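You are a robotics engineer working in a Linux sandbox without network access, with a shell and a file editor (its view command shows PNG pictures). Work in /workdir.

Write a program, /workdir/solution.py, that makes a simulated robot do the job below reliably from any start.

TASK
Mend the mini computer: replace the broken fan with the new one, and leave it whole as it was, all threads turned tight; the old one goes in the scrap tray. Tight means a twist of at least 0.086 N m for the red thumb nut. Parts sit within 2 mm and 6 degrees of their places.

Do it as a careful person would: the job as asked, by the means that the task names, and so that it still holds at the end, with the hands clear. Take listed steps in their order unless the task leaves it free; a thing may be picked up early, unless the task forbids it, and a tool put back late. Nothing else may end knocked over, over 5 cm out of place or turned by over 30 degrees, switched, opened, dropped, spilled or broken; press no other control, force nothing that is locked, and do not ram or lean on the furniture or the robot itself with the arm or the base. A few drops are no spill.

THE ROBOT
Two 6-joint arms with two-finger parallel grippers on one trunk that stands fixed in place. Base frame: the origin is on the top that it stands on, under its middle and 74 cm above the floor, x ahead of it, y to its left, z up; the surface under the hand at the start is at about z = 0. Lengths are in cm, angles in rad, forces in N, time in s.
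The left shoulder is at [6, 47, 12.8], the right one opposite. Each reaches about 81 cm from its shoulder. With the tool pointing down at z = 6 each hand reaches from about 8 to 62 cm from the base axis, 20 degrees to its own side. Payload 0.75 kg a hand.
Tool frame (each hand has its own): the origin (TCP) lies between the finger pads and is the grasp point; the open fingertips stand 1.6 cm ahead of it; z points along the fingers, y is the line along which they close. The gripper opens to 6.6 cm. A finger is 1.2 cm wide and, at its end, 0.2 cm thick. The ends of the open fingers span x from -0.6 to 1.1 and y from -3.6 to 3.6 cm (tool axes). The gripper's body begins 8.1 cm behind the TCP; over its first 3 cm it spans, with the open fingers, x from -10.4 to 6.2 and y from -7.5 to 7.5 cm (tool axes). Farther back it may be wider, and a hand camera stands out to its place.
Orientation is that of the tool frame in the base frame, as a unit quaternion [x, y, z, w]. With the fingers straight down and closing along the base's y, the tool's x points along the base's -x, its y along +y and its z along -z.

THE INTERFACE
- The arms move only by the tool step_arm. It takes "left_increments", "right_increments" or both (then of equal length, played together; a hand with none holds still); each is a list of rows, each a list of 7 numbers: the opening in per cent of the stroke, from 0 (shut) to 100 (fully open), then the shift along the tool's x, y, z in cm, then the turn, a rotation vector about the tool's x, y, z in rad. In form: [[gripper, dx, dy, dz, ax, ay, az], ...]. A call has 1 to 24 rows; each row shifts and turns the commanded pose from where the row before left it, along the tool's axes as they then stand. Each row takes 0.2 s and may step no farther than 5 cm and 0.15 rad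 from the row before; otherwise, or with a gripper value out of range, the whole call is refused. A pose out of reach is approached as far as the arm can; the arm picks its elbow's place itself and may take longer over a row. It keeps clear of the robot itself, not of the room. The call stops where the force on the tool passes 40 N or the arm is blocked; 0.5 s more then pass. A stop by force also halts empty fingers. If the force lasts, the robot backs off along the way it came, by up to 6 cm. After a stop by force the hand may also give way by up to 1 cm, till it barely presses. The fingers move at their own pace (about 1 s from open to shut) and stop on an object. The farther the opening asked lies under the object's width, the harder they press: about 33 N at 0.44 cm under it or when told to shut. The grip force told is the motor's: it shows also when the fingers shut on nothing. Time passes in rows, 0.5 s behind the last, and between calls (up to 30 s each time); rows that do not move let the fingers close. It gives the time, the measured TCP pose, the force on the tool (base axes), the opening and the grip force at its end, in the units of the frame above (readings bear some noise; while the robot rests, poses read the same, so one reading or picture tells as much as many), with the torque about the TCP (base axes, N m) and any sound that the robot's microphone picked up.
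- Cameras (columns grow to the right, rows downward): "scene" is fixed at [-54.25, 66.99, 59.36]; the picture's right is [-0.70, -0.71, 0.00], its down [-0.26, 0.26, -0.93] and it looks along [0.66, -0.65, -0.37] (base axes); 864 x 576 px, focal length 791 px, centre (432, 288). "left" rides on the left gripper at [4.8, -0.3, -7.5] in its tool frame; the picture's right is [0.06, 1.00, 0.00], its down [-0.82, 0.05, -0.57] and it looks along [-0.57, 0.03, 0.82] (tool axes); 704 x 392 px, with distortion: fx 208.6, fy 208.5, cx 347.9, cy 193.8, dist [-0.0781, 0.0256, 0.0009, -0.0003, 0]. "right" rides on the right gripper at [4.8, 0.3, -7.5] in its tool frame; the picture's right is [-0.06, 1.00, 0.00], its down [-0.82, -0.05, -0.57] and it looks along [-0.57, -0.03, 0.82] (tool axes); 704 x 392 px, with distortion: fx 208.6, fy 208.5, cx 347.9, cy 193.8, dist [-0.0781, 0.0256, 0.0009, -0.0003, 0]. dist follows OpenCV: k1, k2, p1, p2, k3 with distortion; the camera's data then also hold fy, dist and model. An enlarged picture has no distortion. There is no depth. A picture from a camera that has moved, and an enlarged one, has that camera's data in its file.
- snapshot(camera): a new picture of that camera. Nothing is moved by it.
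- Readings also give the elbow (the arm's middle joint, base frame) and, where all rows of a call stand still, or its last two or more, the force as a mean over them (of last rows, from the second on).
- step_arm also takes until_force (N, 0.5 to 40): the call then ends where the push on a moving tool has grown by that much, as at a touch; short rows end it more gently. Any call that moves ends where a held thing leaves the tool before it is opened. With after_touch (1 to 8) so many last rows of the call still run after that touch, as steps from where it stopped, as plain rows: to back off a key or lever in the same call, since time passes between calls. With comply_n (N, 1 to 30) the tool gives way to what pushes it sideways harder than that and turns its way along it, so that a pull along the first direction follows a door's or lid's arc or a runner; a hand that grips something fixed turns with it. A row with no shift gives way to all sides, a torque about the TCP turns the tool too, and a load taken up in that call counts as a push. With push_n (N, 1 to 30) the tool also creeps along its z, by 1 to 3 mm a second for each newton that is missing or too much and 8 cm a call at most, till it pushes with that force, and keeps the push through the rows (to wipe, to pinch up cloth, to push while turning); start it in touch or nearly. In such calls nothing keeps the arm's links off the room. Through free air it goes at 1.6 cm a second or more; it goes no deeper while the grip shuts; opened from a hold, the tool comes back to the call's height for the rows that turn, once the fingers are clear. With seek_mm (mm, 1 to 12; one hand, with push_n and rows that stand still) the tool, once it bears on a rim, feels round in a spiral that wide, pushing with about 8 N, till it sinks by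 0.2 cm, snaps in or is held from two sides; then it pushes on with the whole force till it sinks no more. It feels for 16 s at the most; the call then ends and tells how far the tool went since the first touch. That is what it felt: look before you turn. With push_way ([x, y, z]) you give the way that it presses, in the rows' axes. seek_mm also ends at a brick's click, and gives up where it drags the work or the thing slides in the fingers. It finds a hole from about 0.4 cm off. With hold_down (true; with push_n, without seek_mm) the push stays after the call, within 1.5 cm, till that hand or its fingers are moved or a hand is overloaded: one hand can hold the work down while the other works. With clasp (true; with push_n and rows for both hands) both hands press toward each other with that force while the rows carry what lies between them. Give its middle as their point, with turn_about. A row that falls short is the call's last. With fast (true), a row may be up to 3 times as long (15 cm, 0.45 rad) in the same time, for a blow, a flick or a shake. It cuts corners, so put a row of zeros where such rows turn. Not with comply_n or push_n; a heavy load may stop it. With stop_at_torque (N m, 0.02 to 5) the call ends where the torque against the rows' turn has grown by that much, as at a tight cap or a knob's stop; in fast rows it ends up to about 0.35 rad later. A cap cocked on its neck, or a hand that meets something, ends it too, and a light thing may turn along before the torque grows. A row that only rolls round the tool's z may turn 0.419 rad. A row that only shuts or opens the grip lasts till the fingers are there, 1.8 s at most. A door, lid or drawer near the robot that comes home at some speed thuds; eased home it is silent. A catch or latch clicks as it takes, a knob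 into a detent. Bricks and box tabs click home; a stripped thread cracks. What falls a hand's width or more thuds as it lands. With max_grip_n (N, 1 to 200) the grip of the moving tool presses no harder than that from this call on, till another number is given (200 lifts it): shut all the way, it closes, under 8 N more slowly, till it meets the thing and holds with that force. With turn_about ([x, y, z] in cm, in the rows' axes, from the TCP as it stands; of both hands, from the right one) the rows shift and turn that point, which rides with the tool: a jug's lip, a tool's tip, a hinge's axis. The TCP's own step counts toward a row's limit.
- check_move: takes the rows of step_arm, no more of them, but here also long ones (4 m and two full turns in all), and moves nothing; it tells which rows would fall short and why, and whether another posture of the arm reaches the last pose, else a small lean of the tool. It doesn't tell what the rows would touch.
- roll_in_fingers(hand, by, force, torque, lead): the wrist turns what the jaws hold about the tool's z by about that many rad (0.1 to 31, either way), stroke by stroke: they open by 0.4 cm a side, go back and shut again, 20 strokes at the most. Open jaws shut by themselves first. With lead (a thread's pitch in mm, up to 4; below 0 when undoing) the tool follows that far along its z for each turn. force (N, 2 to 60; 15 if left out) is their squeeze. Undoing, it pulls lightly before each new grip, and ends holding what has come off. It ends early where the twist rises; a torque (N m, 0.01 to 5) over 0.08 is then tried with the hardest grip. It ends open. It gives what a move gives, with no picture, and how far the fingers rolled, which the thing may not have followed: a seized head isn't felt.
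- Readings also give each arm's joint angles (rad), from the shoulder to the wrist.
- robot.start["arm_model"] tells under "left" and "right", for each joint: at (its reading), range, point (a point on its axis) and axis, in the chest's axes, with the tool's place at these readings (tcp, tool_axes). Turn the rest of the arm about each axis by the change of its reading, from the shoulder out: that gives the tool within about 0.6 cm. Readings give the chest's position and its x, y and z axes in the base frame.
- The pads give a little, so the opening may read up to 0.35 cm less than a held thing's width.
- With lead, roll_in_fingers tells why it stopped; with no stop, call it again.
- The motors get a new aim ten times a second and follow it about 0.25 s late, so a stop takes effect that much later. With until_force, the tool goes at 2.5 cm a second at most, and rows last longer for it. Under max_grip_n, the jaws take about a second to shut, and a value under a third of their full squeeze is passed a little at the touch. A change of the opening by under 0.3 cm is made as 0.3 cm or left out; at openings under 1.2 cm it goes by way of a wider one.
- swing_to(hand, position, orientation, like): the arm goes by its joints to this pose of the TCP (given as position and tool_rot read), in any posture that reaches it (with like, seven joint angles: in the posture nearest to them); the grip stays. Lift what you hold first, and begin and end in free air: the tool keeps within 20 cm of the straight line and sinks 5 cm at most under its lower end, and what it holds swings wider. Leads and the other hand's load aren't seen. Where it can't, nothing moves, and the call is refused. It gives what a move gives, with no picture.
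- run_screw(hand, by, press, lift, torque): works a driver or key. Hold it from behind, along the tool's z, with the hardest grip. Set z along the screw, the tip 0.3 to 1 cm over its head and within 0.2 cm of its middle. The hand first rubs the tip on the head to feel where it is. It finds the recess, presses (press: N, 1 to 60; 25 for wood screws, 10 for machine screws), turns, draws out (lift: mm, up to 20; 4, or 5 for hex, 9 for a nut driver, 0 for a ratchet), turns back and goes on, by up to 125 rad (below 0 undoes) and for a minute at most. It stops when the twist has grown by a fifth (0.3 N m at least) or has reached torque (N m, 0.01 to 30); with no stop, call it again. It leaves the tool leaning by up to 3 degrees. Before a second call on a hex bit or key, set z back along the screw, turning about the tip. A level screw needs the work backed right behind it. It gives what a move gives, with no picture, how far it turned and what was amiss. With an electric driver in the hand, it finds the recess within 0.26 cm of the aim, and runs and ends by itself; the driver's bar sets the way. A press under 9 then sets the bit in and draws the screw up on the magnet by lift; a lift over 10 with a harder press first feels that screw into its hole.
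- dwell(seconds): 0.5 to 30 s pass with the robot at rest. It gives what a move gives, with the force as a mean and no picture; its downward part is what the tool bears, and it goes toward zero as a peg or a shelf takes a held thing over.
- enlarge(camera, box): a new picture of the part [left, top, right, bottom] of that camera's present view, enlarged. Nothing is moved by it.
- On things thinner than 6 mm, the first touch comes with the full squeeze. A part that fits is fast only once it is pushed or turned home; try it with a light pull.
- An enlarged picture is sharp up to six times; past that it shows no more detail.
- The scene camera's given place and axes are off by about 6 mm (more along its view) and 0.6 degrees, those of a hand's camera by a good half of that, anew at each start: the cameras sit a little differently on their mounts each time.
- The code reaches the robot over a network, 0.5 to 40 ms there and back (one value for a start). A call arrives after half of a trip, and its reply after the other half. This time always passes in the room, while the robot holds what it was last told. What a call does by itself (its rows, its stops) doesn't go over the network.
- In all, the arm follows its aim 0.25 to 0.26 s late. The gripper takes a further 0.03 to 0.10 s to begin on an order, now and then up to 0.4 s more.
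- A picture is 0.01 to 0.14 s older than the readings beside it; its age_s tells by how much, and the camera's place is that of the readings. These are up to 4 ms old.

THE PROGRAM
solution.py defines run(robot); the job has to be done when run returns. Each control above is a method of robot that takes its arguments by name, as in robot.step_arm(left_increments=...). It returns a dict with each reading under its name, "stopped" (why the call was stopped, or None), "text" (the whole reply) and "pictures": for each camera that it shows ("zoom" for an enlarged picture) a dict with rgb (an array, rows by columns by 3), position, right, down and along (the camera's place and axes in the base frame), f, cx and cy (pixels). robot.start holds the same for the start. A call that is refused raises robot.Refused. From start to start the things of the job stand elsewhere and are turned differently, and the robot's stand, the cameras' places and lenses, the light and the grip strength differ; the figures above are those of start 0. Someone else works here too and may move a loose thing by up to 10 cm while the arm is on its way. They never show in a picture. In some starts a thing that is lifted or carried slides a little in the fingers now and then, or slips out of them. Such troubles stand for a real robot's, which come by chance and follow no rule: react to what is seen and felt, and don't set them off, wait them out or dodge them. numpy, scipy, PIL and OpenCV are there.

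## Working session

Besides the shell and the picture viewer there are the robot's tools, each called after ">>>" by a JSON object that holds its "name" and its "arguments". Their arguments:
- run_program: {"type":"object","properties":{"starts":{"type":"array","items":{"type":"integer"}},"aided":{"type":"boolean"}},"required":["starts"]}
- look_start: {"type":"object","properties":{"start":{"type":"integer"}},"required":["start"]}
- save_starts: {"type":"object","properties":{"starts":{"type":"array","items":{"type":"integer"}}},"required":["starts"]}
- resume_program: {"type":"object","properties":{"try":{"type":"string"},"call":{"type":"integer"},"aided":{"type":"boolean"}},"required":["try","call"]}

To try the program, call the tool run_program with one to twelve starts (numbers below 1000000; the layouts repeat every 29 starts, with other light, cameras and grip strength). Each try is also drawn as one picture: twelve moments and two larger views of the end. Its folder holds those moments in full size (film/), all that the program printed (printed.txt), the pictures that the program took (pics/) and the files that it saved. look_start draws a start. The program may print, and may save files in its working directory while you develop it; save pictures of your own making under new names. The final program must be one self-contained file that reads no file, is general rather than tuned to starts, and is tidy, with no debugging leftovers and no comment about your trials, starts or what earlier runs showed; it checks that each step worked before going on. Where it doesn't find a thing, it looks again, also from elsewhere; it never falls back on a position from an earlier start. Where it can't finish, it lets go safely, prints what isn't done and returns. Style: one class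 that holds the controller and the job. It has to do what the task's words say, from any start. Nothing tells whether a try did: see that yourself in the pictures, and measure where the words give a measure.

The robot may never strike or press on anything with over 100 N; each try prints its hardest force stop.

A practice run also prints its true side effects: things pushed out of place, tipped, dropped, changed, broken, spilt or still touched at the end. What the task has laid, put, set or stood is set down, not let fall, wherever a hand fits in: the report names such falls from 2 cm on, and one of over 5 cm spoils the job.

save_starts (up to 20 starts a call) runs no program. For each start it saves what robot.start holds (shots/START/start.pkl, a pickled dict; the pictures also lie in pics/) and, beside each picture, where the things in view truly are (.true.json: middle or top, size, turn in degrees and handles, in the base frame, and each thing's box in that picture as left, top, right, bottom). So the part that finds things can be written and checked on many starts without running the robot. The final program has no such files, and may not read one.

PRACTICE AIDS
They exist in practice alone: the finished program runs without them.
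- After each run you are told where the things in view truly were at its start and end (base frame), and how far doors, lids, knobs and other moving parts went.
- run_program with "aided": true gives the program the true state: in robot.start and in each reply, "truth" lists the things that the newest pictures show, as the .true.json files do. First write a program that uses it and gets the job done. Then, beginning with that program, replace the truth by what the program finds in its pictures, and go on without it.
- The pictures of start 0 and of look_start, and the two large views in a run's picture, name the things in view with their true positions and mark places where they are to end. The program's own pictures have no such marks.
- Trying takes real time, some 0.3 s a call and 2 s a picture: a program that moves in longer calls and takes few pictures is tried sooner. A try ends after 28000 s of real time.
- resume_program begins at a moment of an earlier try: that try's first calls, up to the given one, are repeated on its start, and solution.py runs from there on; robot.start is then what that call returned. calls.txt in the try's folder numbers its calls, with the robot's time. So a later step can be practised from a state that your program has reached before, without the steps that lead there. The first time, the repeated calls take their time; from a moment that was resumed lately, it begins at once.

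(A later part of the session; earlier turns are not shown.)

```bash
cd /workdir; cat dev/geo.py dev/things.py
```

```text
"""Replace the fan of the mini computer.

Lengths are in cm, angles in rad.  A pose is a 4 x 4 matrix.  A thing's own frame has its origin
in the middle of its underside.
"""
from types import SimpleNamespace

import cv2
import numpy as np
from scipy.optimize import least_squares
from scipy.spatial.transform import Rotation


# ---------------------------------------------------------------- poses

def pose(shift=(0, 0, 0), turn=(0, 0, 0)):
    """Pose from a position and a rotation vector."""
    T = np.eye(4)
    T[:3, :3] = Rotation.from_rotvec(turn).as_matrix()
    T[:3, 3] = shift
    return T


def level(x, y, z, yaw=0.0):
    return pose((x, y, z), (0, 0, yaw))


def inv(T):
    out = np.eye(4)
    out[:3, :3] = T[:3, :3].T
    out[:3, 3] = -T[:3, :3].T @ T[:3, 3]
    return out


def apply(T, points):
    return np.asarray(points, float) @ T[:3, :3].T + T[:3, 3]


def turn_of(T):
    return Rotation.from_matrix(T[:3, :3]).as_rotvec()


def yaw_of(T):
    return np.arctan2(T[1, 0], T[0, 0])


def tilt_of(T):
    return np.arccos(min(1.0, T[2, 2]))


def twist(T):
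    """Position and rotation vector of a pose, as six numbers."""
    return np.r_[T[:3, 3], turn_of(T)]


def nudge(T, step):
    return T @ pose(step[:3], step[3:])


def wrap(angle, period=2 * np.pi):
    return (angle + period / 2) % period - period / 2


DOWN = pose(turn=(0, np.pi, 0))       # fingers down, camera looking along +x


# ---------------------------------------------------------------- kinematics

JOINTS = [0, 1, 3, 4, 5, 6]           # the readings that belong to real joints


def forward(arm, q):
    """Tool pose and Jacobian at the joint angles q."""
    R, t, axes, points = np.eye(3), np.zeros(3), [], []
    turns = Rotation.from_rotvec(arm.axes * (q - arm.zero)[:, None]).as_matrix()
    for axis, point, turn in zip(arm.axes, arm.points, turns):
        axes.append(R @ axis)
        points.append(R @ point + t)
        t = t + R @ (point - turn @ point)
        R = R @ turn
    T = np.eye(4)
    T[:3, :3], T[:3, 3] = R, t
    T = T @ arm.tool
    return T, np.vstack([np.cross(axes, T[:3, 3] - np.array(points)).T, np.transpose(axes)])


def inverse(arm, goal, q):
    """Joint angles near q that give the tool pose, or None."""
    q = np.array(q, float)
    for _ in range(60):
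        T, jacobian = forward(arm, q)
        miss = np.r_[goal[:3, 3] - T[:3, 3], turn_of(goal @ inv(T))]
        if np.abs(miss).max() < 1e-6:
            return q
        step = np.linalg.lstsq(jacobian, miss, rcond=None)[0]
        q += step * min(1.0, 0.3 / np.abs(step).max())
    return None


# ---------------------------------------------------------------- outlines
# An outline is an array of edge points: position, tangent and the normal of the face that must
# be turned to the camera for the point to show.

UP = (0, 0, 1)


def line(a, b, n, face=UP):
    a, b = np.array(a, float), np.array(b, float)
    along = (np.arange(n) + 0.5) / n
    return np.c_[a + np.outer(along, b - a), np.tile(np.r_[(b - a) / np.linalg.norm(b - a), face], (n, 1))]


def ring(x, y, z, radius, n, side=0):
    """A level circle; side is 1 for the foot of an outer wall and -1 for that of an inner wall."""
    a = (np.arange(n) + 0.5) / n * 2 * np.pi
    c, s, o = np.cos(a), np.sin(a), np.zeros(n)
    return np.c_[x + radius * c, y + radius * s, o + z, -s, c, o, side * c, side * s, o + (side == 0)]


def moved(T, outline):
    R = T[:3, :3].T
    return np.c_[apply(T, outline[:, :3]), outline[:, 3:6] @ R, outline[:, 6:] @ R]


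def fourfold(*outlines):
    return np.vstack([moved(level(0, 0, 0, k * np.pi / 2), o) for k in range(4) for o in outlines])


def block(half_x, half_y, low, high):
    return np.array([(x, y, z) for x in (-half_x, half_x) for y in (-half_y, half_y) for z in (low, high)])


def drum(x, y, radius, low, high):
    return np.vstack([ring(x, y, z, radius, 16)[:, :3] for z in (low, high)])


TIP = 1.6                             # fingertips ahead of the TCP
TIP_NEAR, TIP_FAR, TIP_THICK = 0.871, -0.132, 0.155


def finger_outline(width):
    parts = []
    for s in (1, -1):
        near, far = np.array([TIP_NEAR, s * width / 2, TIP]), np.array([TIP_FAR, s * width / 2, TIP])
        back = near + (0, s * TIP_THICK, 0)
        up_back, up_far = np.array([0.182, s * 0.509, -1]), np.array([-0.349, s * 0.098, -1])
        face = (1, 0, -1)
        parts += [line(0.9 * near + 0.1 * far, 0.1 * near + 0.9 * far, 20, face),
                  line(back + 0.08 * up_back, back + 0.9 * up_back, 20, face),
                  line(far + 0.1 * up_far, far + 2.0 * up_far, 20, face)]
    return np.vstack(parts)


def finger_solids(width):
    """Corner points of convex solids that cover what the fingers hide from the hand camera."""
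    solids = []
    for s in (1, -1):
        y = width / 2
        tip = [(TIP_NEAR, y, TIP), (TIP_FAR, y, TIP), (TIP_NEAR, y + TIP_THICK, TIP),
               (1.8, y + 2.7, -3.4), (-2.6, y + 0.6, -5.4), (1.9, y + 0.5, -4.0)]
        root = [(2.85, y + 0.5, -4.2), (2.85, y + 3.6, -4.2), (-2.6, y + 0.6, -5.4),
                (2.0, y + 6.0, -6.0), (2.0, y + 0.5, -7.0)]
        solids += [np.array(tip) * (1, s, 1), np.array(root) * (1, s, 1)]
    return solids


# ---------------------------------------------------------------- pictures

def project(pic, points):
    """Pixels of points that are given in the camera's frame."""
    u = points[..., :2] / np.maximum(points[..., 2:], 0.05)
    if pic.get('dist') is not None:
        k1, k2, p1, p2, k3 = pic['dist']
        x, y = u[..., 0], u[..., 1]
        r2 = np.minimum(x * x + y * y, 6.0)
        s = 1 + r2 * (k1 + r2 * (k2 + r2 * k3))
        u = np.stack([x * s + 2 * p1 * x * y + p2 * (r2 + 2 * x * x),
                      y * s + 2 * p2 * x * y + p1 * (r2 + 2 * y * y)], -1)
    return u * (pic['f'], pic.get('fy', pic['f'])) + (pic['cx'] - 0.5, pic['cy'] - 0.5)


def view_of(pic, camera, solids=()):
    """A picture made ready for edge finding; solids (camera frame) hide what lies behind them."""
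    rgb = np.asarray(pic['rgb'])
    view = SimpleNamespace(pic=pic, camera=camera, rgb=rgb, free=np.ones(rgb.shape[:2], np.uint8))
    view.smooth = cv2.GaussianBlur(np.sqrt(rgb.astype(np.float32) * 255 + 255), (0, 0), 0.8)
    view.free[:3] = view.free[-3:] = view.free[:, :3] = view.free[:, -3:] = 0
    return hiding(view, solids)


def hiding(view, solids):
    """The same view with more solids (camera frame) masked out."""
    free = view.free.copy()
    for solid in solids:
        hull = cv2.convexHull(np.clip(project(view.pic, solid), -20000, 20000).round().astype(np.int32))
        cv2.fillConvexPoly(free, hull, 0)
        cv2.polylines(free, [hull], True, 0, 7)
    return SimpleNamespace(**{**vars(view), 'free': free})


def showing(view, outline, T):
    """The points of an outline that the view shows, with the thing at T in the camera's frame."""
    seen = moved(T, outline)
    u = project(view.pic, seen[:, :3]).round().astype(int)
    h, w = view.free.shape
    ok = (seen[:, 2] > 1) & (u >= 0).all(1) & (u[:, 0] < w) & (u[:, 1] < h)
    ok &= (seen[:, :3] * seen[:, 6:]).sum(1) < -0.06 * np.linalg.norm(seen[:, :3], axis=1)
    ok[ok] = view.free[u[ok, 1], u[ok, 0]] > 0
    return outline[ok]


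def nearest_edges(view, outline, T, reach):
    """Search across each outline point for a picture edge: its pixel, the normal, and if found."""
    u = project(view.pic, apply(T, outline[:, :3]))
    along = project(view.pic, apply(T, outline[:, :3] + 0.01 * outline[:, 3:6])) - u
    along /= np.linalg.norm(along, axis=1, keepdims=True) + 1e-12
    normal = np.c_[along[:, 1], -along[:, 0]]
    steps = np.arange(-reach - 1, reach + 1.01, 0.5)
    grid = (u[:, None, None] + steps[None, :, None, None] * normal[:, None, None]
            + np.array([-1.5, 0, 1.5])[None, None, :, None] * along[:, None, None])
    grid = grid.astype(np.float32).reshape(len(u), -1, 2)
    strip = cv2.remap(view.smooth, grid[..., 0], grid[..., 1], cv2.INTER_LINEAR, borderMode=cv2.BORDER_REPLICATE)
    strip = strip.reshape(len(u), len(steps), 3, 3).mean(2)
    slope = np.linalg.norm(strip[:, 2:] - strip[:, :-2], axis=2)
    steps, inner = steps[1:-1], slope[:, 1:-1]
    peaks = (inner >= slope[:, 2:]) & (inner > slope[:, :-2]) & (inner > 2.0)
    merit = peaks * np.sqrt(inner) * np.exp(-0.5 * (steps[1:-1] / (0.7 * reach)) ** 2)
    k, i = merit.argmax(1) + 1, np.arange(len(u))
    a, b, c = slope[i, k - 1], slope[i, k], slope[i, k + 1]
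    offset = steps[k] + 0.25 * np.clip((a - c) / np.minimum(a - 2 * b + c, -1e-9), -1, 1)
    return u + offset[:, None] * normal, normal, merit.max(1) > 0


def fit(view, outline, start, spread, reaches=(6, 4, 3, 2, 2)):
    """Fit a thing's pose (camera frame) to the picture's edges.

    spread tells how far the pose may lie from start, along and about the thing's own axes.
    Gives the pose and the share of the visible outline that lies on edges.
    """
    T, prior = start, np.diag(1 / np.square(spread))
    for reach in reaches:
        seen = showing(view, outline, T)
        if len(seen) < 12:
            return T, 0.0
        points = seen[:, :3]
        edge, normal, found = nearest_edges(view, seen, T, reach)
        for _ in range(3):
            u = project(view.pic, apply(T, points))
            miss = ((edge - u) * normal).sum(1)
            slopes = np.stack([((project(view.pic, apply(nudge(T, d), points)) - u) * normal).sum(1)
                               for d in np.eye(6) * 1e-4], 1) * 1e4
            weight = found / (1 + (miss / (0.25 * reach)) ** 2) / (0.5 * reach) ** 2
            T = nudge(T, np.linalg.solve(slopes.T @ (slopes * weight[:, None]) + prior,
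                                         slopes.T @ (weight * miss) - prior @ twist(inv(start) @ T)))
    return T, float(np.mean(found & (np.abs(miss) < 0.8)))


def from_above(view, frame, half, cell):
    """The picture laid out on a square of the xy plane of frame, and which cells it shows."""
    g = np.arange(-half, half + cell / 2, cell)
    x, y = np.meshgrid(g, g)
    points = apply(inv(view.camera) @ frame, np.stack([x, y, 0 * x], -1))
    u = project(view.pic, points).astype(np.float32)
    blur = 0.4 * cell * view.pic['f'] / max(np.median(points[..., 2]), 5.0)
    smooth = cv2.GaussianBlur(view.smooth, (0, 0), blur) if blur > 0.8 else view.smooth
    shown = cv2.remap(view.free, u[..., 0], u[..., 1], cv2.INTER_NEAREST) * (points[..., 2] > 1)
    return cv2.remap(smooth, u[..., 0], u[..., 1], cv2.INTER_LINEAR, borderMode=cv2.BORDER_REPLICATE), shown


def matches(view, outline, height, frame, reach, yaws, cell=0.06, count=2):
    """Poses on the plane of frame where the outline's edges at that height lie on picture edges."""
    flat = outline[(np.abs(outline[:, 2] - height) < 0.16) & (outline[:, 8] > 0.5)]
    size = int(np.ceil(np.hypot(flat[:, 0], flat[:, 1]).max() / cell)) + 1
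    steps = int(np.ceil(reach / cell))
    image, shown = from_above(view, frame @ level(0, 0, height), (size + steps) * cell, cell)
    gx, gy = (cv2.Sobel(image, cv2.CV_32F, *d, scale=1 / 8) for d in ((1, 0), (0, 1)))
    gain = shown / ((gx * gx + gy * gy).sum(2) + 9.0)
    field = np.dstack([(gx * gx - gy * gy).sum(2) * gain, 2 * (gx * gy).sum(2) * gain]).astype(np.float32)
    field = cv2.GaussianBlur(field, (0, 0), 0.7)
    scores = []
    for yaw in yaws:
        turned = moved(level(0, 0, 0, yaw), flat)
        col, row = (turned[:, :2] / cell + size).round().astype(int).T
        tx, ty = turned[:, 3], turned[:, 4]
        stencil = np.zeros((2 * size + 1, 2 * size + 1, 2), np.float32)
        np.add.at(stencil, (row, col), np.c_[ty * ty - tx * tx, -2 * tx * ty] / len(flat))
        scores.append(cv2.matchTemplate(field, stencil, cv2.TM_CCORR))
    best, which = np.max(scores, 0), np.argmax(scores, 0)
    found = []
    for _ in range(count):
        row, col = np.unravel_index(best.argmax(), best.shape)
        if best[row, col] <= 0:
            break
        found.append((frame @ level((col - steps) * cell, (row - steps) * cell, 0, yaws[which[row, col]]),
                      float(best[row, col])))
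        cv2.circle(best, (int(col), int(row)), int(0.6 / cell), 0, -1)
    return found


def track(view, model, T, spread, reaches=(6, 4, 3, 2, 2), parts=None):
    """Fit a model, or only its first parts, starting from the pose T (camera frame)."""
    middle = level(0, 0, model.height)
    outline = np.vstack([showing(hiding(view, [apply(T, s) for s in solids]), part, T)
                         for part, solids in model.parts[:parts]])
    T, share = fit(view, moved(inv(middle), outline), T @ middle, spread, reaches)
    return T @ inv(middle), share


def locate(view, model, guess, reach, turn, doubt):
    """Search a view for a model near a guess (base frame); doubt is that of the camera's tilt.

    Gives the best pose (camera frame) and its share of edges.
    """
    spread = (0.5, 0.5, 0.2 + 15 * doubt, doubt, doubt, 0.1)
    yaws = np.arange(-turn, turn + 0.01, 0.07) if turn > 0.04 else [0.0]
    best = (None, 0.0)
    for rise in sorted(np.arange(-4, 5) * 0.45, key=abs)[:1 + 2 * int(1 + 45 * doubt)]:
        for place, _ in matches(view, model.parts[0][0], model.height, guess @ level(0, 0, rise), reach, yaws):
            T, share = track(view, model, inv(view.camera) @ place, spread, (8, 6, 4, 3, 2), 1)
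            if share > 0.4:
                best = max(best, track(view, model, T, spread, (8, 5, 3, 2, 2)), key=lambda found: found[1])
            if best[1] > 0.8:
                return best
    return best


# ---------------------------------------------------------------- the things

HALF = 2.5                            # half the side of the fans, the filter and the guard
STUDS = ((2.0, 2.0), (-2.0, -2.0))
CASE_TOP, SINK_TOP, STUD_TOP = 3.97, 5.2, 8.8
NUT_RADIUS, NUT_HEIGHT = 0.8, 1.1


def plate_outline(height, opening):
    return np.vstack([fourfold(line((HALF, -2.1, height), (HALF, 2.1, height), 30), ring(2, 2, height, 0.22, 16)),
                      ring(0, 0, height, opening, 100)])


CASE = np.vstack([side for s in (1, -1) for side in (
    line((s * 7.975, -6, CASE_TOP), (s * 7.975, 6, CASE_TOP), 50),
    line((-7.5, s * 6.47, CASE_TOP), (7.5, s * 6.47, CASE_TOP), 60))])
GUARD = np.vstack([plate_outline(0.5, 2.18)]
                  + [ring(0, 0, 0.33, r + s, n) for r, n in ((0.6, 16), (1.145, 28), (1.69, 40)) for s in (-0.09, 0.09)])
NUT = np.vstack([ring(0, 0, NUT_HEIGHT - 0.02, 0.78, 48), ring(0, 0, NUT_HEIGHT - 0.02, 0.225, 16)])
FILTER = plate_outline(0.6, 2.285)
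FAN = np.vstack([plate_outline(1.5, 2.28), ring(0, 0, 1.47, 0.905, 48), ring(0, 0, 1.47, 0.2, 12)])
OLD_FAN = NEW_FAN = FAN


class Thing(SimpleNamespace):
    __eq__=object.__eq__
    __hash__=object.__hash__


def plate(name, outline, height, bite):
    """bite is how far the fingertips reach down past the top when they take it."""
    return Thing(name=name, parts=[(outline, [])], height=height, bite=bite, width=2 * HALF,
                           solid=block(HALF, HALF, 0, height), stud=None, pose=None)


def thumb_nut(stud):
    return Thing(name='thumb nut', parts=[(NUT, [])], height=NUT_HEIGHT, bite=0.72, width=2 * NUT_RADIUS,
                           solid=drum(0, 0, NUT_RADIUS, 0, NUT_HEIGHT), stud=stud, pose=None, rise=0.0)
```

```bash
cd /workdir; cat dev/ctl.py
```

```text
MOUNTS = {'left': pose((4.8, -0.29, -7.43), np.radians((-28.07, -26.42, 83.60))),
          'right': pose((4.8, 0.29, -7.43), np.radians((-26.90, -28.50, 90.23)))}
DITHER = np.array([0.016, 0.026, -0.021, 0.031, 0.023, 0.039])     # beyond each joint's friction
ROLL = 2.9                            # how far the wrist is rolled either way
FULL_OPEN = 6.6


class Trouble(Exception):
    """A step did not work."""


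class Mender:
    def __init__(self, robot):
        self.robot = robot
        self.now = robot.start
        self.arms = []
        for hand in ('left', 'right'):
            model, chest = robot.start['arm_model'][hand], np.array(robot.start['chest position'])
            tool = pose(model['tcp'] + chest, Rotation.from_matrix(np.transpose(model['tool_axes'])).as_rotvec())
            axes, points = np.array(model['axis'])[JOINTS], np.array(model['point'])[JOINTS] + chest
            axes[5], points[5] = -tool[:3, 2], tool[:3, 3]
            arm = SimpleNamespace(
                hand=hand, zero=np.array(model['at'])[JOINTS], points=points, tool=tool,
                axes=axes / np.linalg.norm(axes, axis=1, keepdims=True), offset=np.zeros(6), lag=np.zeros(6),
                mount=MOUNTS[hand], opening=FULL_OPEN, sightings=[], doubt=0.08, held=None, hold=None)
            arm.aim = self.joints(arm)
            self.arms.append(arm)
        self.left, self.right = self.arms
        self.epoch = 0

    # ------------------------------------------------------------ readings
    def joints(self, arm):
        """Joint angles as read, taken from the pose reading, which is the finer one."""
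        rough = np.array(self.now[arm.hand + '_joint angles'])[JOINTS]
        read = pose(self.now[arm.hand + '_position'], Rotation.from_quat(self.now[arm.hand + '_tool_rot']).as_rotvec())
        fine = inverse(arm, read, rough)
        return rough if fine is None else fine

    def tool(self, arm):
        return forward(arm, self.joints(arm) + arm.offset)[0]

    def width(self, arm):
        return self.now[arm.hand + '_gripper_width']

    def force(self, arm):
        return np.array(self.now.get(arm.hand + '_mean force', self.now[arm.hand + '_ft_force']))

    # ------------------------------------------------------------ motion
    def play(self, arm, path, **options):
        """Lead the aim through joint angles, one row each.  Tells whether all rows ran."""
        rows = []
        for q in path:
            step = twist(inv(forward(arm, arm.aim)[0]) @ forward(arm, q)[0])
            most = 0.41 if np.abs(step[:5]).max() < 1e-7 else 0.14
            pieces = int(max(np.linalg.norm(step[:3]) / 4.5, np.abs(q - arm.aim).max() / 0.41,
                             np.linalg.norm(step[3:]) / most)) + 1
            places = [forward(arm, arm.aim + (q - arm.aim) * k / pieces)[0] for k in range(pieces + 1)]
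            rows += [[100 * arm.opening / FULL_OPEN, *twist(inv(a) @ b).round(6).tolist()]
                     for a, b in zip(places, places[1:])]
            arm.aim = np.array(q)
        for first in range(0, len(rows), 24):
            self.now = self.robot.step_arm(**{arm.hand + '_increments': rows[first:first + 24]}, **options)
            if self.now['stopped'] or 'out of reach' in self.now['text']:
                print('CUT', self.now['stopped'], [l for l in self.now['text'].split('\n') if 'out of reach' in l])
                arm.aim, arm.lag = self.joints(arm), np.zeros(6)
                return False
        return True

    def aim_for(self, arm, goal, near=None):
        """The aim that brings the tool to a true pose."""
        q = inverse(arm, goal, (arm.aim if near is None else near) - arm.lag + arm.offset)
        if q is None:
            raise Trouble('a place is out of reach')
        return q - arm.offset + arm.lag

    def route(self, arm, goal, stride):
        """Joint path from the aim along a straight line to a true tool pose."""
        start = forward(arm, arm.aim - arm.lag + arm.offset)[0]
        shift, turn = goal[:3, 3] - start[:3, 3], turn_of(inv(start) @ goal)
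        n = int(max(np.linalg.norm(shift) / 2, np.linalg.norm(turn) / 0.3)) + 1
        knots = [arm.aim]
        for s in np.arange(1, n + 1) / n:
            knots.append(self.aim_for(arm, pose(shift * s) @ start @ pose(turn=turn * s), knots[-1]))
        knots = np.array(knots)
        unwind = np.clip(wrap(knots[-1, 5]), -3.0, 3.0) - knots[-1, 5]
        knots[:, 5] += np.linspace(0, unwind, n + 1)
        rows = int(max(np.linalg.norm(shift) / stride, np.linalg.norm(turn + (0, 0, unwind)) / 0.13)) + 1
        at = np.arange(1, rows + 1) / rows * n
        return list(np.transpose([np.interp(at, np.arange(n + 1), k) for k in knots.T]))

    def move(self, arm, goal, stride=2.5, rest=2, **options):
        path = self.route(arm, goal, stride)
        return self.play(arm, path + path[-1:] * rest, **options)

    def shake(self, arm, end, size=1.0, rows=22):
        """Take the aim to end under a dying dither, which leaves no joint held off by its friction."""
        start = arm.aim
        return self.play(arm, [start + (end - start) * min(1, (k + 1) / 6) + DITHER * size * (-1) ** k * (1 - k / rows)
                               for k in range(rows)] + [end, end])

    def settle(self, arm, goal, within=0.1, height=0.2, tries=8):
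        """Bring the tool to a true pose, that closely sideways and in height.  Tells whether it is there."""
        for n in range(tries):
            self.shake(arm, self.aim_for(arm, goal))
            arm.lag = arm.lag + (arm.aim - self.joints(arm) - arm.lag) * max(0.8 / (n + 1), 0.25)
            miss = twist(inv(goal) @ self.tool(arm))
            if np.linalg.norm(miss * (1, 1, 0, 2, 2, 2)) < within and abs(miss[2]) < height:
                break
        print('  settle', n + 1, (miss * [10, 10, 10, 57, 57, 57]).round(1))
        return n < tries - 1

    def dip(self, arm, depth, stride=0.1):
        """Lower the aim by the shoulder alone, which disturbs the tool's place sideways the least."""
        change = -depth / forward(arm, arm.aim)[1][2, 1] * np.eye(6)[1]
        rows = int(abs(depth) / stride) + 1
        return self.play(arm, [arm.aim + change * min(1, (k + 1) / rows) for k in range(rows + 2)])

    def roll(self, arm, end, stride=0.4, **options):
        """Roll the wrist to that angle."""
        change = (end - arm.aim[5]) * np.eye(6)[5]
        rows = int(abs(change[5]) / stride) + 1
        return self.play(arm, [arm.aim + change * min(1, (k + 1) / rows) for k in range(rows + 2)], **options)

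    def jaws(self, arm, opening, **options):
        arm.opening = opening
        self.play(arm, [arm.aim] * 3, **options)

    # ------------------------------------------------------------ seeing
    def look(self, arm, points=None):
        """A picture of the hand camera, enlarged around the given points if there are any."""
        camera = self.tool(arm) @ arm.mount
        if points is None:
            pic = self.robot.snapshot(camera=arm.hand)['pictures'][arm.hand]
            arm.lens = {k: v for k, v in pic.items() if k != 'rgb'}
            arm.size = np.array(pic['rgb'].shape[1::-1])
        else:
            u = project(arm.lens, apply(inv(camera), points))
            low, high = np.clip(u.min(0), 0, arm.size - 40), np.clip(u.max(0), 40, arm.size)
            half = arm.size * np.clip(((high - low) / arm.size).max(), 0.19, 0.7) / 2
            middle = np.clip((low + high) / 2, half, arm.size - half)
            pic = self.robot.enlarge(camera=arm.hand, box=[int(v) for v in (*(middle - half), *(middle + half))])
            pic = pic['pictures']['zoom']
        view = view_of(pic, camera, [apply(inv(arm.mount), s) for s in finger_solids(self.width(arm))])
        view.joints = self.joints(arm)
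        return view

    def find_mount(self, arm):
        """Measure from the open fingers where the camera sits on the hand."""
        outline = finger_outline(self.width(arm))
        T = inv(MOUNTS[arm.hand])
        for points, reaches in ((None, (12, 10, 8, 6, 4, 3, 2, 2)), (apply(self.tool(arm), block(1.5, 3.9, 0, 2.2)), (6, 4, 3, 2, 2))):
            view = view_of(self.look(arm, points).pic, None)
            T, share = fit(view, outline, T, (0.4, 0.4, 0.4, 0.003, 0.003, 0.006), reaches)
            arm.mount = inv(T)
        print('mount', arm.hand, arm.mount[:3, 3].round(2), np.degrees(turn_of(T @ MOUNTS[arm.hand])).round(2), share)

    def calibrate(self, arm):
        """Fit the joints' offsets to the sightings of things that lay level at known heights."""
        def misses(offset):
            seen, out = [forward(arm, s.joints + offset)[0] @ s.in_tool for s in arm.sightings], [offset / 0.07]
            for group in sorted({s.group for s in arm.sightings}):
                members = [(T, s) for T, s in zip(seen, arm.sightings) if s.group == group]
                xy = np.mean([T[:2, 3] for T, _ in members], 0)
                yaws = wrap(np.array([yaw_of(T) - yaw_of(members[0][0]) for T, _ in members]), np.pi / 2)
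                for (T, s), yaw in zip(members, yaws - yaws.mean()):
                    out += [np.r_[(T[:2, 3] - xy) / 0.04, (T[2, 3] - s.height) / 0.05, yaw / 0.004, T[:2, 2] / 0.005] / s.noise]
            q = arm.sightings[0].joints
            return np.concatenate(out + [(forward(arm, q + offset)[0] - forward(arm, q)[0])[:3, 3] / 0.7])
        result = least_squares(misses, arm.offset, loss='soft_l1')
        arm.offset = result.x
        print('calib', np.degrees(arm.offset).round(2), np.abs(result.fun[6:-3]).reshape(-1, 6).mean(0).round(2))
```

```bash
cd /workdir; cat dev/job.py
```

```text
    # ------------------------------------------------------------ the computer
    def setup(self):
        self.old_fan = plate('broken fan', OLD_FAN, 1.5, 0.9)
        self.new_fan = plate('new fan', NEW_FAN, 1.5, 0.9)
        self.filter = plate('dust filter', FILTER, 0.6, 0.38)
        self.guard = plate('finger guard', GUARD, 0.5, 0.32)
        self.nuts = [thumb_nut(stud) for stud in STUDS]
        self.stack = [self.old_fan, self.filter, self.guard, *self.nuts]     # what is on the studs

    def seat(self, thing):
        """Where a thing sits, or is to sit next, in the computer's frame."""
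        below = self.stack[:self.stack.index(thing)] if thing in self.stack else self.stack
        height = SINK_TOP + sum(other.height for other in below if other.stud is None)
        return level(0, 0, height) if thing.stud is None else level(*thing.stud, height + thing.rise)

    def computer(self):
        """The model of the computer with all that is on it now."""
        plates = [thing for thing in self.stack if thing.stud is None]
        top = SINK_TOP + sum(thing.height for thing in plates)
        tall = [drum(x, y, 0.22, top, STUD_TOP) for x, y in STUDS]
        tall += [apply(self.seat(nut), nut.solid) for nut in self.stack if nut.stud]
        case = (CASE, tall + [block(2.85, 2.85, CASE_TOP, top)])
        if not plates:
            return SimpleNamespace(height=CASE_TOP, parts=[case])
        return SimpleNamespace(height=top, parts=[(moved(self.seat(plates[-1]), plates[-1].parts[0][0]), tall), case])

    def past_load(self, arm, view):
        return hiding(view, [apply(inv(arm.mount) @ arm.hold, arm.held.solid)]) if arm.held else view

    def see_computer(self, arm, reach=0.6, turn=0.0, note=False):
        view = self.look(arm, apply(self.pc, np.vstack([block(3 + reach, 3 + reach, 6, 9), block(5, 5, 4, 4)])))
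        model, bare = self.computer(), self.past_load(arm, view)
        T, share = track(bare, model, inv(view.camera) @ self.pc, (0.3, 0.3, 0.3, arm.doubt, arm.doubt, 0.05), (8, 5, 3, 2, 2))
        if share < 0.8:
            print('  tracking', share)
            T, share = locate(bare, model, self.pc, reach, turn, arm.doubt)
        keep(bare, 'pc', T=T, items=[(p, T) for p, _ in model.parts] if T is not None else [])
        if share < 0.6:
            raise Trouble('the computer is not to be seen')
        if note:
            arm.sightings.append(SimpleNamespace(group=self.epoch, joints=view.joints, height=model.height, noise=1,
                                                 in_tool=arm.mount @ T @ level(0, 0, model.height)))
            self.calibrate(arm)
        self.pc = self.tool(arm) @ arm.mount @ T
        print(' pc', len(VIEWS) - 1, round(share, 2), apply(self.pc, (0, 0, 7.8)), np.degrees([yaw_of(self.pc), tilt_of(self.pc)]))
        view.computer = T
        return view

    def see_load(self, arm, view=None):
        """Measure how the held thing lies in the fingers."""
        thing = arm.held
        view = view or self.look(arm, apply(self.tool(arm) @ arm.hold, thing.solid * 1.3))
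        T, share = track(view, thing, inv(arm.mount) @ arm.hold, (0.2, 0.1, 0.2, 0.05, 0.05, 0.02), (8, 6, 4, 3, 2, 2))
        keep(view, 'load', T=T, items=[(thing.parts[0][0], T)])
        print(' load', len(VIEWS) - 1, round(share, 2), twist(inv(arm.hold) @ arm.mount @ T) * [10, 10, 10, 57, 57, 57])
        arm.hold = arm.mount @ T

    def see_loose(self, arm, thing, reach=1.5):
        view = self.look(arm, apply(thing.pose, block(thing.width / 2 + reach + 0.5, thing.width / 2 + reach + 0.5, 0, thing.height)))
        T, share = locate(view, thing, thing.pose, reach, 0.15 if thing.stud is None else 0, 0.003)
        keep(view, 'loose', T=T, items=[(thing.parts[0][0], T)] if T is not None else [])
        if share < 0.6:
            raise Trouble(f'the {thing.name} is not to be seen')
        print(' loose', len(VIEWS) - 1, round(share, 2), twist(inv(thing.pose) @ view.camera @ T) * [10, 10, 10, 57, 57, 57])
        thing.pose = view.camera @ T

    # ------------------------------------------------------------ handling
    def grip_on(self, thing, yaw, ahead=0.37):
        """The tool's pose in the frame of a thing that it takes."""
        return level(0, 0, thing.height - thing.bite + TIP, yaw) @ DOWN @ pose((-ahead, 0, 0))

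    def facing(self, arm, place, period=0.0):
        """The yaw in the frame place at which the hand looks away from its shoulder."""
        out = place[:2, 3] - arm.points[0, :2]
        yaw = wrap(np.arctan2(out[1], out[0]) - yaw_of(place))
        return period * np.round(yaw / period) if period else yaw

    def rise(self, arm, height, stride=1.0):
        here = forward(arm, arm.aim - arm.lag + arm.offset)[0]
        self.move(arm, level(0, 0, height - here[2, 3]) @ here, stride)

    def travel(self, arm, goal, height=13.0):
        """Go to a pose by way of a height that clears the things on the table."""
        if self.tool(arm)[2, 3] < height - 0.7:
            self.rise(arm, height)
        self.move(arm, level(0, 0, max(0.0, height - goal[2, 3])) @ goal)
        if goal[2, 3] < height:
            self.move(arm, goal, 1.0)

    def close_on(self, arm, thing, place, force=20):
        before = self.tool(arm)
        self.jaws(arm, 0, max_grip_n=force)
        print('  shut', self.width(arm), self.now[arm.hand + '_finger_force'], (inv(before) @ self.tool(arm))[:3, 3] * 10)
        if abs(self.width(arm) - thing.width + 0.1) > 0.3:
            raise Trouble(f'the fingers missed the {thing.name}')
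        arm.held, arm.hold = thing, inv(before) @ place
        arm.hold[1, 3] = 0

    def let_go(self, arm):
        thing, arm.held = arm.held, None
        thing.pose = self.tool(arm) @ arm.hold
        self.jaws(arm, min(thing.width + 1.2, FULL_OPEN))

    def set_down(self, arm, place):
        goal = place @ inv(arm.hold)
        self.travel(arm, level(0, 0, 1.2) @ goal)
        self.settle(arm, level(0, 0, 0.8) @ goal, 0.3, 0.3)
        self.move(arm, level(0, 0, -0.4) @ goal, 0.15)
        print('  down', (self.tool(arm) @ arm.hold)[:3, 3], self.force(arm))
        self.let_go(arm)
        self.rise(arm, 5)

    def pick_up(self, arm, thing):
        grip = self.grip_on(thing, self.facing(arm, thing.pose, 0 if thing.stud else np.pi / 2))
        self.jaws(arm, min(thing.width + 1.6, FULL_OPEN))
        self.travel(arm, level(0, 0, 3.5) @ thing.pose @ grip)
        self.see_loose(arm, thing)
        self.settle(arm, level(0, 0, 1.5) @ thing.pose @ grip, 0.3, 0.3)
        self.see_loose(arm, thing, 0.5)
        self.settle(arm, thing.pose @ grip, 0.15, 0.1, 16)
        self.close_on(arm, thing, thing.pose)
        self.rise(arm, 5)
        self.see_load(arm)

    def lift_off(self, arm, thing):
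        """Draw the top plate off the studs."""
        grip = self.seat(thing) @ self.grip_on(thing, self.facing(arm, self.pc, np.pi / 2))
        self.jaws(arm, FULL_OPEN)
        self.travel(arm, level(0, 0, 3.5) @ self.pc @ grip)
        self.see_computer(arm, 1.5, 0.1)
        self.move(arm, self.pc @ grip, 0.5)
        self.settle(arm, self.pc @ grip, 0.2, 0.2)
        self.see_computer(arm)
        self.settle(arm, self.pc @ grip, 0.1, 0.07, 20)
        self.close_on(arm, thing, self.pc @ self.seat(thing))
        self.stack.remove(thing)
        clear = STUD_TOP + 1.5 - self.seat(thing)[2, 3]
        self.move(arm, self.pc @ level(0, 0, clear) @ grip, 0.2)
        print('  lifted', twist(inv(self.pc @ level(0, 0, clear) @ grip) @ self.tool(arm)), self.force(arm))
        self.see_load(arm)

    def put_on(self, arm, thing):
        """Slide the held plate or nut onto the studs."""
        seat = self.seat(thing)
        low = seat[2, 3]
        if thing.stud:
            seat = seat @ level(0, 0, 0, self.facing(arm, self.pc) - yaw_of(inv(arm.hold) @ DOWN))
        def tool_at(height):
            return self.pc @ level(0, 0, height - low) @ seat @ inv(arm.hold)
        self.travel(arm, tool_at(STUD_TOP + 2.5) @ pose((-3.5, 0, 0)))
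        self.see_load(arm, self.see_computer(arm, 1.5, 0.1))
        for attempt in range(5):
            self.move(arm, tool_at(STUD_TOP + 1.0), 0.7)
            self.settle(arm, tool_at(STUD_TOP + 0.6), 0.15, 0.25)
            self.see_load(arm, self.see_computer(arm))
            q = self.aim_for(arm, tool_at(STUD_TOP)) - arm.lag + arm.offset
            q[1] += 0.45 / forward(arm, q)[1][2, 1]
            self.settle(arm, forward(arm, q)[0], 0.06, 0.2, 20)
            self.dip(arm, 1.6)
            at = inv(self.pc @ level(0, 0, -low) @ seat) @ self.tool(arm) @ arm.hold
            print('  dipped', twist(at) * [10, 10, 1, 57, 57, 57], self.force(arm))
            if at[2, 3] < STUD_TOP - 0.35:
                break
        else:
            raise Trouble(f'the {thing.name} does not go onto the studs')
        self.move(arm, tool_at(low - 0.6), 0.2)
        at = inv(self.pc @ level(0, 0, -low) @ seat) @ self.tool(arm) @ arm.hold
        print('  seated', low, twist(at) * [10, 10, 1, 57, 57, 57], self.force(arm))
        self.let_go(arm)
        self.stack.append(thing)

    # ------------------------------------------------------------ the nuts
    def see_nut(self, arm, nut):
        """Measure how far a nut on its stud stands above the guard."""
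        view = self.see_computer(arm)
        T, share = fit(view, NUT, view.computer @ self.seat(nut), (0.01, 0.01, 0.3, 0.002, 0.002, 0.002), (6, 4, 3, 2))
        nut.rise += (inv(view.computer @ self.seat(nut)) @ T)[2, 3]
        print('  nut', round(nut.rise, 3), round(share, 2))

    def over_nut(self, arm, nut, roll, above=0.0):
        goal = self.pc @ level(0, 0, above) @ self.seat(nut) @ self.grip_on(nut, 0, 0)
        return goal @ pose(turn=(0, 0, self.aim_for(arm, goal)[5] - roll))

    def take_nut(self, arm, nut, roll, force):
        """Grip a nut on its stud in line with the wrist, which is rolled to that angle."""
        self.roll(arm, roll)
        self.see_nut(arm, nut)
        goal = self.over_nut(arm, nut, roll)
        miss = twist(inv(goal) @ self.tool(arm))
        if np.hypot(*miss[:2]) > 0.09 or abs(miss[2]) > 0.18:
            self.settle(arm, goal, 0.1, 0.18)
        self.close_on(arm, nut, self.pc @ self.seat(nut), force)
        arm.held = None

    def unscrew(self, arm, nut):
        self.jaws(arm, 2.8)
        self.travel(arm, self.over_nut(arm, nut, 0, 2.5))
        self.see_computer(arm, 1.5, 0.1)
        self.settle(arm, self.over_nut(arm, nut, 0, 1.2), 0.25, 0.3)
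        for stroke in range(14):
            self.take_nut(arm, nut, -ROLL, 200 if stroke == 0 else 15)
            self.roll(arm, ROLL)
            if nut.rise > 0.33:
                before = self.tool(arm)
                self.dip(arm, -1.6)
                print('  pull', (self.tool(arm) - before)[:3, 3], self.force(arm))
                if self.tool(arm)[2, 3] > before[2, 3] + 0.6:
                    arm.held = nut
                    self.stack.remove(nut)
                    self.rise(arm, 13)
                    self.see_load(arm)
                    return
                self.dip(arm, 1.6)
            self.jaws(arm, 2.8)
        raise Trouble('a thumb nut does not come off')
```

```bash
cd /workdir; cat dev/harness.py dev/mk.py dev/x9.py dev/both.py dev/x12.py dev/v.py dev/b5.py
```

```text
import pickle,base64,zlib,traceback
np.set_printoptions(precision=3,suppress=True,linewidth=200)
class Counter:
    def __init__(s,robot,n): s.r=robot; s.n=n; s.start=robot.start; s.Refused=robot.Refused; s.truth=robot.start.get('truth')
    def __getattr__(s,name):
        f=getattr(s.r,name)
        def g(**k):
            s.n+=1; r=f(**k)
            if 'truth' in r: s.truth=r['truth']
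            return r
        return g
import sys,types
_mod=types.ModuleType('things'); _mod.Thing=Thing; Thing.__module__='things'; sys.modules['things']=_mod
dumps,loads=pickle.dumps,pickle.loads
CK={}; VIEWS=[]
def ck(m,name):
    d={k:v for k,v in vars(m).items() if k!='robot' and not callable(v)}
    d['now']={k:v for k,v in d['now'].items() if k!='pictures'}
    CK[name]=(m.robot.n,dumps(d)); print('CK',name,m.robot.n,'t',m.now['t'])
def keep(view,tag,**k):
    VIEWS.append(dict(tag=str(len(VIEWS)),kind=tag,pic={a:b for a,b in view.pic.items() if a!='rgb'},png=cv2.imencode('.png',view.rgb)[1],camera=view.camera,free=cv2.imencode('.png',view.free)[1],**k))
def overlay(view,items,name):
    im=cv2.resize(view.rgb[...,::-1].copy(),None,fx=2,fy=2,interpolation=cv2.INTER_CUBIC)
    for o,T in items:
        for u in project(view.pic,apply(T,showing(view,o,T)[:,:3])): cv2.circle(im,tuple(np.round((u*2+.5)*16).astype(int)),14,(0,255,0),-1,cv2.LINE_AA,4)
    cs,_=cv2.findContours(cv2.resize(view.free,None,fx=2,fy=2),cv2.RETR_LIST,cv2.CHAIN_APPROX_SIMPLE); cv2.drawContours(im,cs,-1,(255,0,255),1)
    cv2.imwrite(name+'.jpg',im)
def say(m,tag,hand='left'):
    print(tag,'|',' | '.join(l for l in m.now['text'].split('\n') if not l.startswith(('right_' if hand=='left' else 'left_','chest',hand+'_elbow',hand+' joints'))))
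def truth(m,name): return [t for t in m.robot.truth if t['name']==name and 'centre' in t]
def run(robot):
    if STATE:
        m=Mender.__new__(Mender); m.__dict__.update(loads(zlib.decompress(base64.b64decode(STATE[1])))); m.robot=Counter(robot,STATE[0])
    else: m=Mender(Counter(robot,0))
    try: exp(m)
    except Exception: traceback.print_exc()
    pickle.dump(CK,open('ck.pkl','wb')); pickle.dump(VIEWS,open('views.pkl','wb'))
"""usage: mk.py exp.py [run_dir checkpoint]  -> solution.py with the dev harness"""
import sys,base64,zlib,pickle,os
parts=['geo.py','things.py','ctl.py']+(['job.py'] if os.path.exists('/workdir/dev/job.py') else [])
src=''.join(open('/workdir/dev/'+p).read() for p in parts)
state=None
if len(sys.argv)>2:
    ck=pickle.load(open(f'/workdir/{sys.argv[2]}/ck.pkl','rb'))
    if len(sys.argv)==3: print({k:v[0] for k,v in ck.items()}); sys.exit()
    n,blob=ck[sys.argv[3]]; state=(n,base64.b64encode(zlib.compress(blob)).decode()); print('resume at call',n)
src+=f'\nSTATE={state!r}\n'+open('/workdir/dev/harness.py').read()+open('/workdir/dev/'+sys.argv[1]).read()
open('/workdir/solution.py','w').write(src)
def prep(m):
    L,R=m.left,m.right
    m.setup()
    t=truth(m,'mini computer')[0]; m.pc=P=level(*t['centre'][:2],0,np.radians(t['yaw']))
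    m.move(R,level(28,-40,28)@DOWN)
    m.move(L,level(*P[:2,3],19)@DOWN,rest=3)
    m.find_mount(L)
    m.see_computer(L,3,.15,True); L.doubt=.02
    for i,(x,y,z,a) in enumerate([(0,0,15,0),(2,4,16,-.8),(2,-4,16,.8),(0,0,11.5,1.5),(0,0,11.5,-2)]):
        m.move(L,level(m.pc[0,3]+x,m.pc[1,3]+y,z,a)@DOWN,rest=3)
        m.see_computer(L,1.2,.07,True)
    L.doubt=.01
def aside(m,thing,x,y):
    L=m.left
    yaw=yaw_of(m.tool(L)@L.hold)
    if thing.stud: yaw=m.facing(L,level(x,y,0))-yaw_of(inv(L.hold)@DOWN)
    m.set_down(L,level(x,y,0,yaw))
def tour(m,c,z):
    L=m.left
    for x,y,dz,a in[(3,0,4,0),(0,0,3,0),(0,0,3,-1.6),(0,0,3,-3.1),(-3,0,3,0)]:
        m.move(L,level(c[0],c[1],z+dz,a)@level(x,y,0)@DOWN,rest=3)
        if z>8: m.see_computer(L); keep(m.look(L,apply(m.pc,block(3,3,5,9))),'tour',T=inv(m.tool(L)@L.mount)@m.pc)
LOG=[]
def both(m,L,guess):
    v=m.look(L,apply(m.pc,block(5,5,4,9)))
    C=SimpleNamespace(height=4,parts=[(CASE,[block(2.9,2.9,4,9)])])
    P,s=track(v,C,inv(v.camera)@m.pc,(.5,.5,1,.05,.05,.05),(16,12,8,5,3,2))
    best=(0,None)
    h=(inv(P)@inv(L.mount)@L.hold)[2,3]
    for dz in (0,-.15,-.3):
        F=SimpleNamespace(height=1.5,parts=[(FAN,[drum(x,y,.25,1.5,max(1.51,8.8-h)) for x,y in STUDS])])
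        T,s2=track(v,F,inv(L.mount)@L.hold@level(0,0,dz),(.3,.3,.3,.1,.1,.05),(8,6,4,3,2,2))
        if s2>best[0]: best=(s2,T)
    s2,T=best
    keep(v,'both',T=T,items=[(FAN,T),(CASE,P)])
    L.hold=L.mount@T
    S=[10,10,10,57,57,57]
    print('     ',len(VIEWS)-1,round(s,2),round(s2,2),'fan/pc',(twist(inv(P@level(0,0,5.95))@T@level(0,0,.75))*S).round(1),'fan/grip',(twist(inv(guess@level(0,0,.75))@L.hold@level(0,0,.75))*S).round(1),'pc',(twist(inv(m.pc)@v.camera@P)*S).round(1))

def pull(m):
    L=arm=m.left; thing=m.old_fan; thing.bite=1.1
    m.jaws(arm, FULL_OPEN)
    grip = m.seat(thing) @ m.grip_on(thing, m.facing(arm, m.pc, np.pi / 2))
    m.travel(arm, level(0, 0, 3.5) @ m.pc @ grip)
    m.see_computer(arm, 1.5, 0.1)
    m.move(arm, m.pc @ grip, 0.5); m.settle(arm, m.pc @ grip, 0.2, 0.2); m.see_computer(arm)
    m.settle(arm, m.pc @ grip, 0.07, 0.1, 20)
    m.close_on(arm, thing, m.pc @ m.seat(thing),14); h0=L.hold.copy()
    both(m,L,h0)
    G=lambda h:m.pc@level(0,0,h)@grip
    fix=np.zeros(6)
    for h in np.arange(.4,2.5,.4):
        m.shake(L,m.aim_for(L,nudge(G(h),fix)),1,10)
        miss=twist(inv(G(h))@m.tool(L)); fix-=miss*[.8,.8,0,.8,.8,.8]
        print(round(h,2),(miss*[10,10,10,57,57,57]).round(1),m.force(L).round(1),m.now['left_wrist_torque'],[l for l in m.now['text'].split('\n') if 'sound' in l or 'heard' in l])
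        both(m,L,h0)
def steps(m):
    L=m.left
    yield 'cal',lambda:prep(m)
    yield 'n0',lambda:m.unscrew(L,m.nuts[0])
    yield 'n0a',lambda:aside(m,m.nuts[0],5,21)
    yield 'n1',lambda:m.unscrew(L,m.nuts[1])
    yield 'n1a',lambda:aside(m,m.nuts[1],7,27)
    yield 'g',lambda:m.lift_off(L,m.guard)
    yield 'ga',lambda:aside(m,m.guard,19,31)
    yield 'f',lambda:m.lift_off(L,m.filter)
    yield 'fa',lambda:aside(m,m.filter,29,33)
    yield 'o',lambda:pull(m)
def exp(m):
    if not STATE: m.done=[]
    for name,f in steps(m):
        if name not in m.done:
            print('==',name); f(); m.done.append(name); ck(m,name)
LOG=[]
def both(m,L,guess):
    v=m.look(L,apply(m.pc,block(5,5,4,9)))
    C=SimpleNamespace(height=4,parts=[(CASE,[block(2.9,2.9,4,9)])])
    P,s=track(v,C,inv(v.camera)@m.pc,(.5,.5,1,.05,.05,.05),(16,12,8,5,3,2))
    best=(0,None)
    h=(inv(P)@inv(L.mount)@L.hold)[2,3]
    for dz in (0,-.15,-.3):
        F=SimpleNamespace(height=1.5,parts=[(FAN,[drum(x,y,.25,1.5,max(1.51,8.8-h)) for x,y in STUDS])])
        T,s2=track(v,F,inv(L.mount)@L.hold@level(0,0,dz),(.3,.3,.3,.1,.1,.05),(8,6,4,3,2,2))
        if s2>best[0]: best=(s2,T)
    s2,T=best
    keep(v,'both',T=T,items=[(FAN,T),(CASE,P)])
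    L.hold=L.mount@T
    S=[10,10,10,57,57,57]
    print('     ',len(VIEWS)-1,round(s,2),round(s2,2),'fan/pc',(twist(inv(P@level(0,0,5.95))@T@level(0,0,.75))*S).round(1),'fan/grip',(twist(inv(guess@level(0,0,.75))@L.hold@level(0,0,.75))*S).round(1),'pc',(twist(inv(m.pc)@v.camera@P)*S).round(1),'studs',[float(round(10*(apply(inv(P)@T,(x,y,0))[2]-5.2),1)) for x,y in STUDS])

def grab(m,yaw,ahead,bite,force,side=0):
    L=arm=m.left; thing=m.old_fan; thing.bite=bite
    m.jaws(arm, FULL_OPEN)
    grip = m.seat(thing) @ m.grip_on(thing, m.facing(arm, m.pc, np.pi / 2)+yaw,ahead)
    m.travel(arm, level(0, 0, 3.5) @ m.pc @ grip)
    m.see_computer(arm, 1.5, 0.1)
    m.move(arm, m.pc @ grip, 0.5); m.settle(arm, m.pc @ grip, 0.2, 0.2); m.see_computer(arm)
    m.settle(arm, m.pc @ grip, 0.07, 0.1, 20)
    m.close_on(arm, thing, m.pc @ m.seat(thing),force); m.h0=L.hold.copy()
    both(m,L,m.h0)
    return grip
def tell(m,h,goal):
    L=m.left; miss=twist(inv(goal)@m.tool(L))
    print(round(h,2),(miss*[10,10,10,57,57,57]).round(1),m.force(L).round(1),m.now['left_wrist_torque'],m.width(L),[l for l in m.now['text'].split('\n') if 'sound' in l or 'heard' in l])
    both(m,L,m.h0); return miss
STIFFNESS=np.array([43,265,227,78,37,10.4])
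LOG=[]
def give(arm,q,at):
    T,J=forward(arm,q); Jz=J[2]+np.cross(J[3:].T,at-T[:3,3])[:,2]
    return Jz/100/STIFFNESS, Jz@(Jz/100/STIFFNESS)
def log(m,arm): LOG.append((arm.hand,arm.aim-arm.lag,m.joints(arm),forward(arm,m.joints(arm))[1],m.force(arm),m.now[arm.hand+'_wrist_torque']))
def lean(arm,p,tilt,spin=0):
    out=np.array(p[:2])-arm.points[0,:2]; a=np.arctan2(out[1],out[0])+spin
    return level(*p,a)@pose(turn=(0,-tilt,0))@DOWN@pose((-.87,0,-TIP))
def scene(m):
    m.robot.enlarge(camera='scene',box=[150,130,600,430])
def swing(m,arm,goal,near):
    q=inverse(arm,goal,near)-arm.offset; T=forward(arm,q)[0]; print('swing',q)
    m.now=m.robot.swing_to(hand=arm.hand,position=T[:3,3].tolist(),orientation=Rotation.from_matrix(T[:3,:3]).as_quat().tolist(),like=np.insert(q,2,0).tolist())
    arm.aim=q; say(m,'swung',arm.hand)
def hold(m,p,force):
    R=m.right; p=apply(m.pc,(*p,CASE_TOP)); g=lean(R,p,np.radians(62))
    m.jaws(R,0,max_grip_n=8)
    out=p[:2]-R.points[0,:2]
    swing(m,R,level(0,0,9)@g@pose((0,0,-7)),[np.arctan2(out[1],out[0])*0+R.aim[0],.3,1.9,0,-.4,0])
    m.move(R,level(0,0,3)@g,1); m.settle(R,level(0,0,2)@g,.3,.3)
    m.move(R,level(0,0,-.5)@g,.3); log(m,R)
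    print('touch',(twist(inv(g)@m.tool(R))*[10,10,10,57,57,57]).round(1),m.force(R))
    base=R.aim.copy(); d,c=give(R,base,p); print('give',d,c)
    for F in np.arange(5,force+1,5):
        m.play(R,[R.aim+(base-d*F-R.aim)*min(1,k/4) for k in range(1,7)]); log(m,R)
        T=m.tool(R); print(F,(apply(T,(.87,0,TIP))-p).round(2),np.degrees(turn_of(inv(g)@T)).round(1),m.force(R),m.joints(R))
    scene(m); m.rel=(base,g)
def release(m):
    R=m.right; base,g=m.rel
    m.play(R,[R.aim+(base-R.aim)*min(1,k/8) for k in range(1,10)])
    m.move(R,level(0,0,9)@g@pose((0,0,-7)),1.5)
    swing(m,R,level(28,-40,28)@DOWN,[.4,0,1.3,0,1.8,.4])
def drive(m,L,G,h1,step,limit=30):
    fix=np.zeros(6); F=0; z=lambda:-(inv(G(0))@m.tool(L))[2,3]
    for k in range(22):
        h=z()+step; q=m.aim_for(L,nudge(G(h),fix)); d,c=give(L,q,apply(m.pc,(-2,-2,6+h)))
        if not m.shake(L,q+d*F,.5,8): break
        log(m,L); print('F',round(F,1),end=' ')
        miss=tell(m,h,G(h)); fix-=miss*[.5,.5,0,.5,.5,.5]; F+=miss[2]/c
        if (z()-h1)*step>0 or abs(m.force(L)[2])>limit: break
def exp(m):
    L=m.left; R=m.right
    grip=grab(m,np.pi/2,-1.2,1.1,200)
    hold(m,(-1.5,-4.5),25)
    both(m,L,m.h0)
    G=lambda h:m.pc@level(0,0,h)@grip
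    drive(m,L,G,4.2,.45)
    m.stack.remove(m.old_fan); m.move(L,G(6),.5)
    release(m); ck(m,'out')
    m.see_load(L,m.see_computer(L))
    for z in (4.2,4.0):
        m.settle(L,m.pc@level(0,0,5.2+z)@inv(L.hold),.06,.2,20); m.see_load(L,m.see_computer(L))
    G=lambda h:m.pc@level(0,0,5.2+h)@inv(hold0)
    hold0=L.hold.copy()
    m.dip(L,1.3); tell(m,3,G(3))
    drive(m,L,G,-.3,-.45)
    pickle.dump(LOG,open('log.pkl','wb'))
exec(open('/workdir/dev/off.py').read())
V=load(sys.argv[1])
if len(sys.argv)==2: print(list(V)); sys.exit()
ims=[]
for k in sys.argv[4:]:
    im=overlay(V[k],getattr(V[k],'items',[]) if os.environ.get('O') else []); cv2.putText(im,k,(8,40),0,1.3,(0,255,255),2); ims.append(im)
grid(ims,int(sys.argv[2]),'/workdir/m1.png',int(sys.argv[3]))
exec(open('/workdir/dev/off.py').read())
import json,glob
def layout(s):
    d={}
    for f in sorted(glob.glob(f'/workdir/shots/{s}/pics/*.true.json')):
        for t in json.load(open(f))['things']:
            if 'centre' in t: d[t['name']]=t
    return d
def corners(t):
    h=np.array(t['size'][:2])/2
    return apply(level(*t['centre'][:2],0,np.radians(t['yaw'])),[(a*h[0],b*h[1],0) for a,b in((1,1),(1,-1),(-1,-1),(-1,1))])[:,:2]
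def gap(A,B):
    P=np.vstack([A[i]+np.outer(np.linspace(0,1,60),A[(i+1)%4]-A[i]) for i in range(4)])
    return min(-cv2.pointPolygonTest(B.astype(np.float32),tuple(map(float,p)),True) for p in P)
if __name__=='__main__':
  ims=[]
  for s in range(29):
    d=layout(s); im=np.full((400,330,3),255,np.uint8); px=lambda p:np.round(np.c_[(165-np.array(p)[...,1]*4).ravel(),(330-np.array(p)[...,0]*4).ravel()]).astype(np.int32)
    for y in(47,-47): cv2.circle(im,tuple(px([6,y])[0]),57*4,(200,200,200),1)
    for n,c in(('mini computer',(120,120,120)),('new fan',(0,100,255)),('scrap tray',(0,200,200)),('leaflet',(200,100,0))):
        if n in d: cv2.polylines(im,[px(corners(d[n]))],True,c,2)
    cv2.circle(im,tuple(px([0,0])[0]),20,(0,0,0),1); cv2.putText(im,str(s),(5,390),0,1,(0,0,0),2); ims.append(im[40:])
    for n in('leaflet','new fan','scrap tray','mini computer'): d.setdefault(n,dict(centre=[199,199,0],size=[1,1,1],yaw=0))
    c={n:corners(t) for n,t in d.items()}; D=lambda n:np.round([np.hypot(d[n]['centre'][0]-6,d[n]['centre'][1]-y) for y in(47,-47)])
    print(s,'pc',D('mini computer'),'fan',D('new fan'),'tray',D('scrap tray'),np.round([gap(c[a],c[b]) for a,b in(('new fan','mini computer'),('new fan','scrap tray'),('new fan','leaflet'),('mini computer','leaflet'),('scrap tray','leaflet'),('mini computer','scrap tray'))],1),'fan-mast',np.hypot(*d['new fan']['centre'][:2]).round(1),'leaf xmin',c['leaflet'][:,0].min().round(1))
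  grid(ims,6,'m1.png')
```

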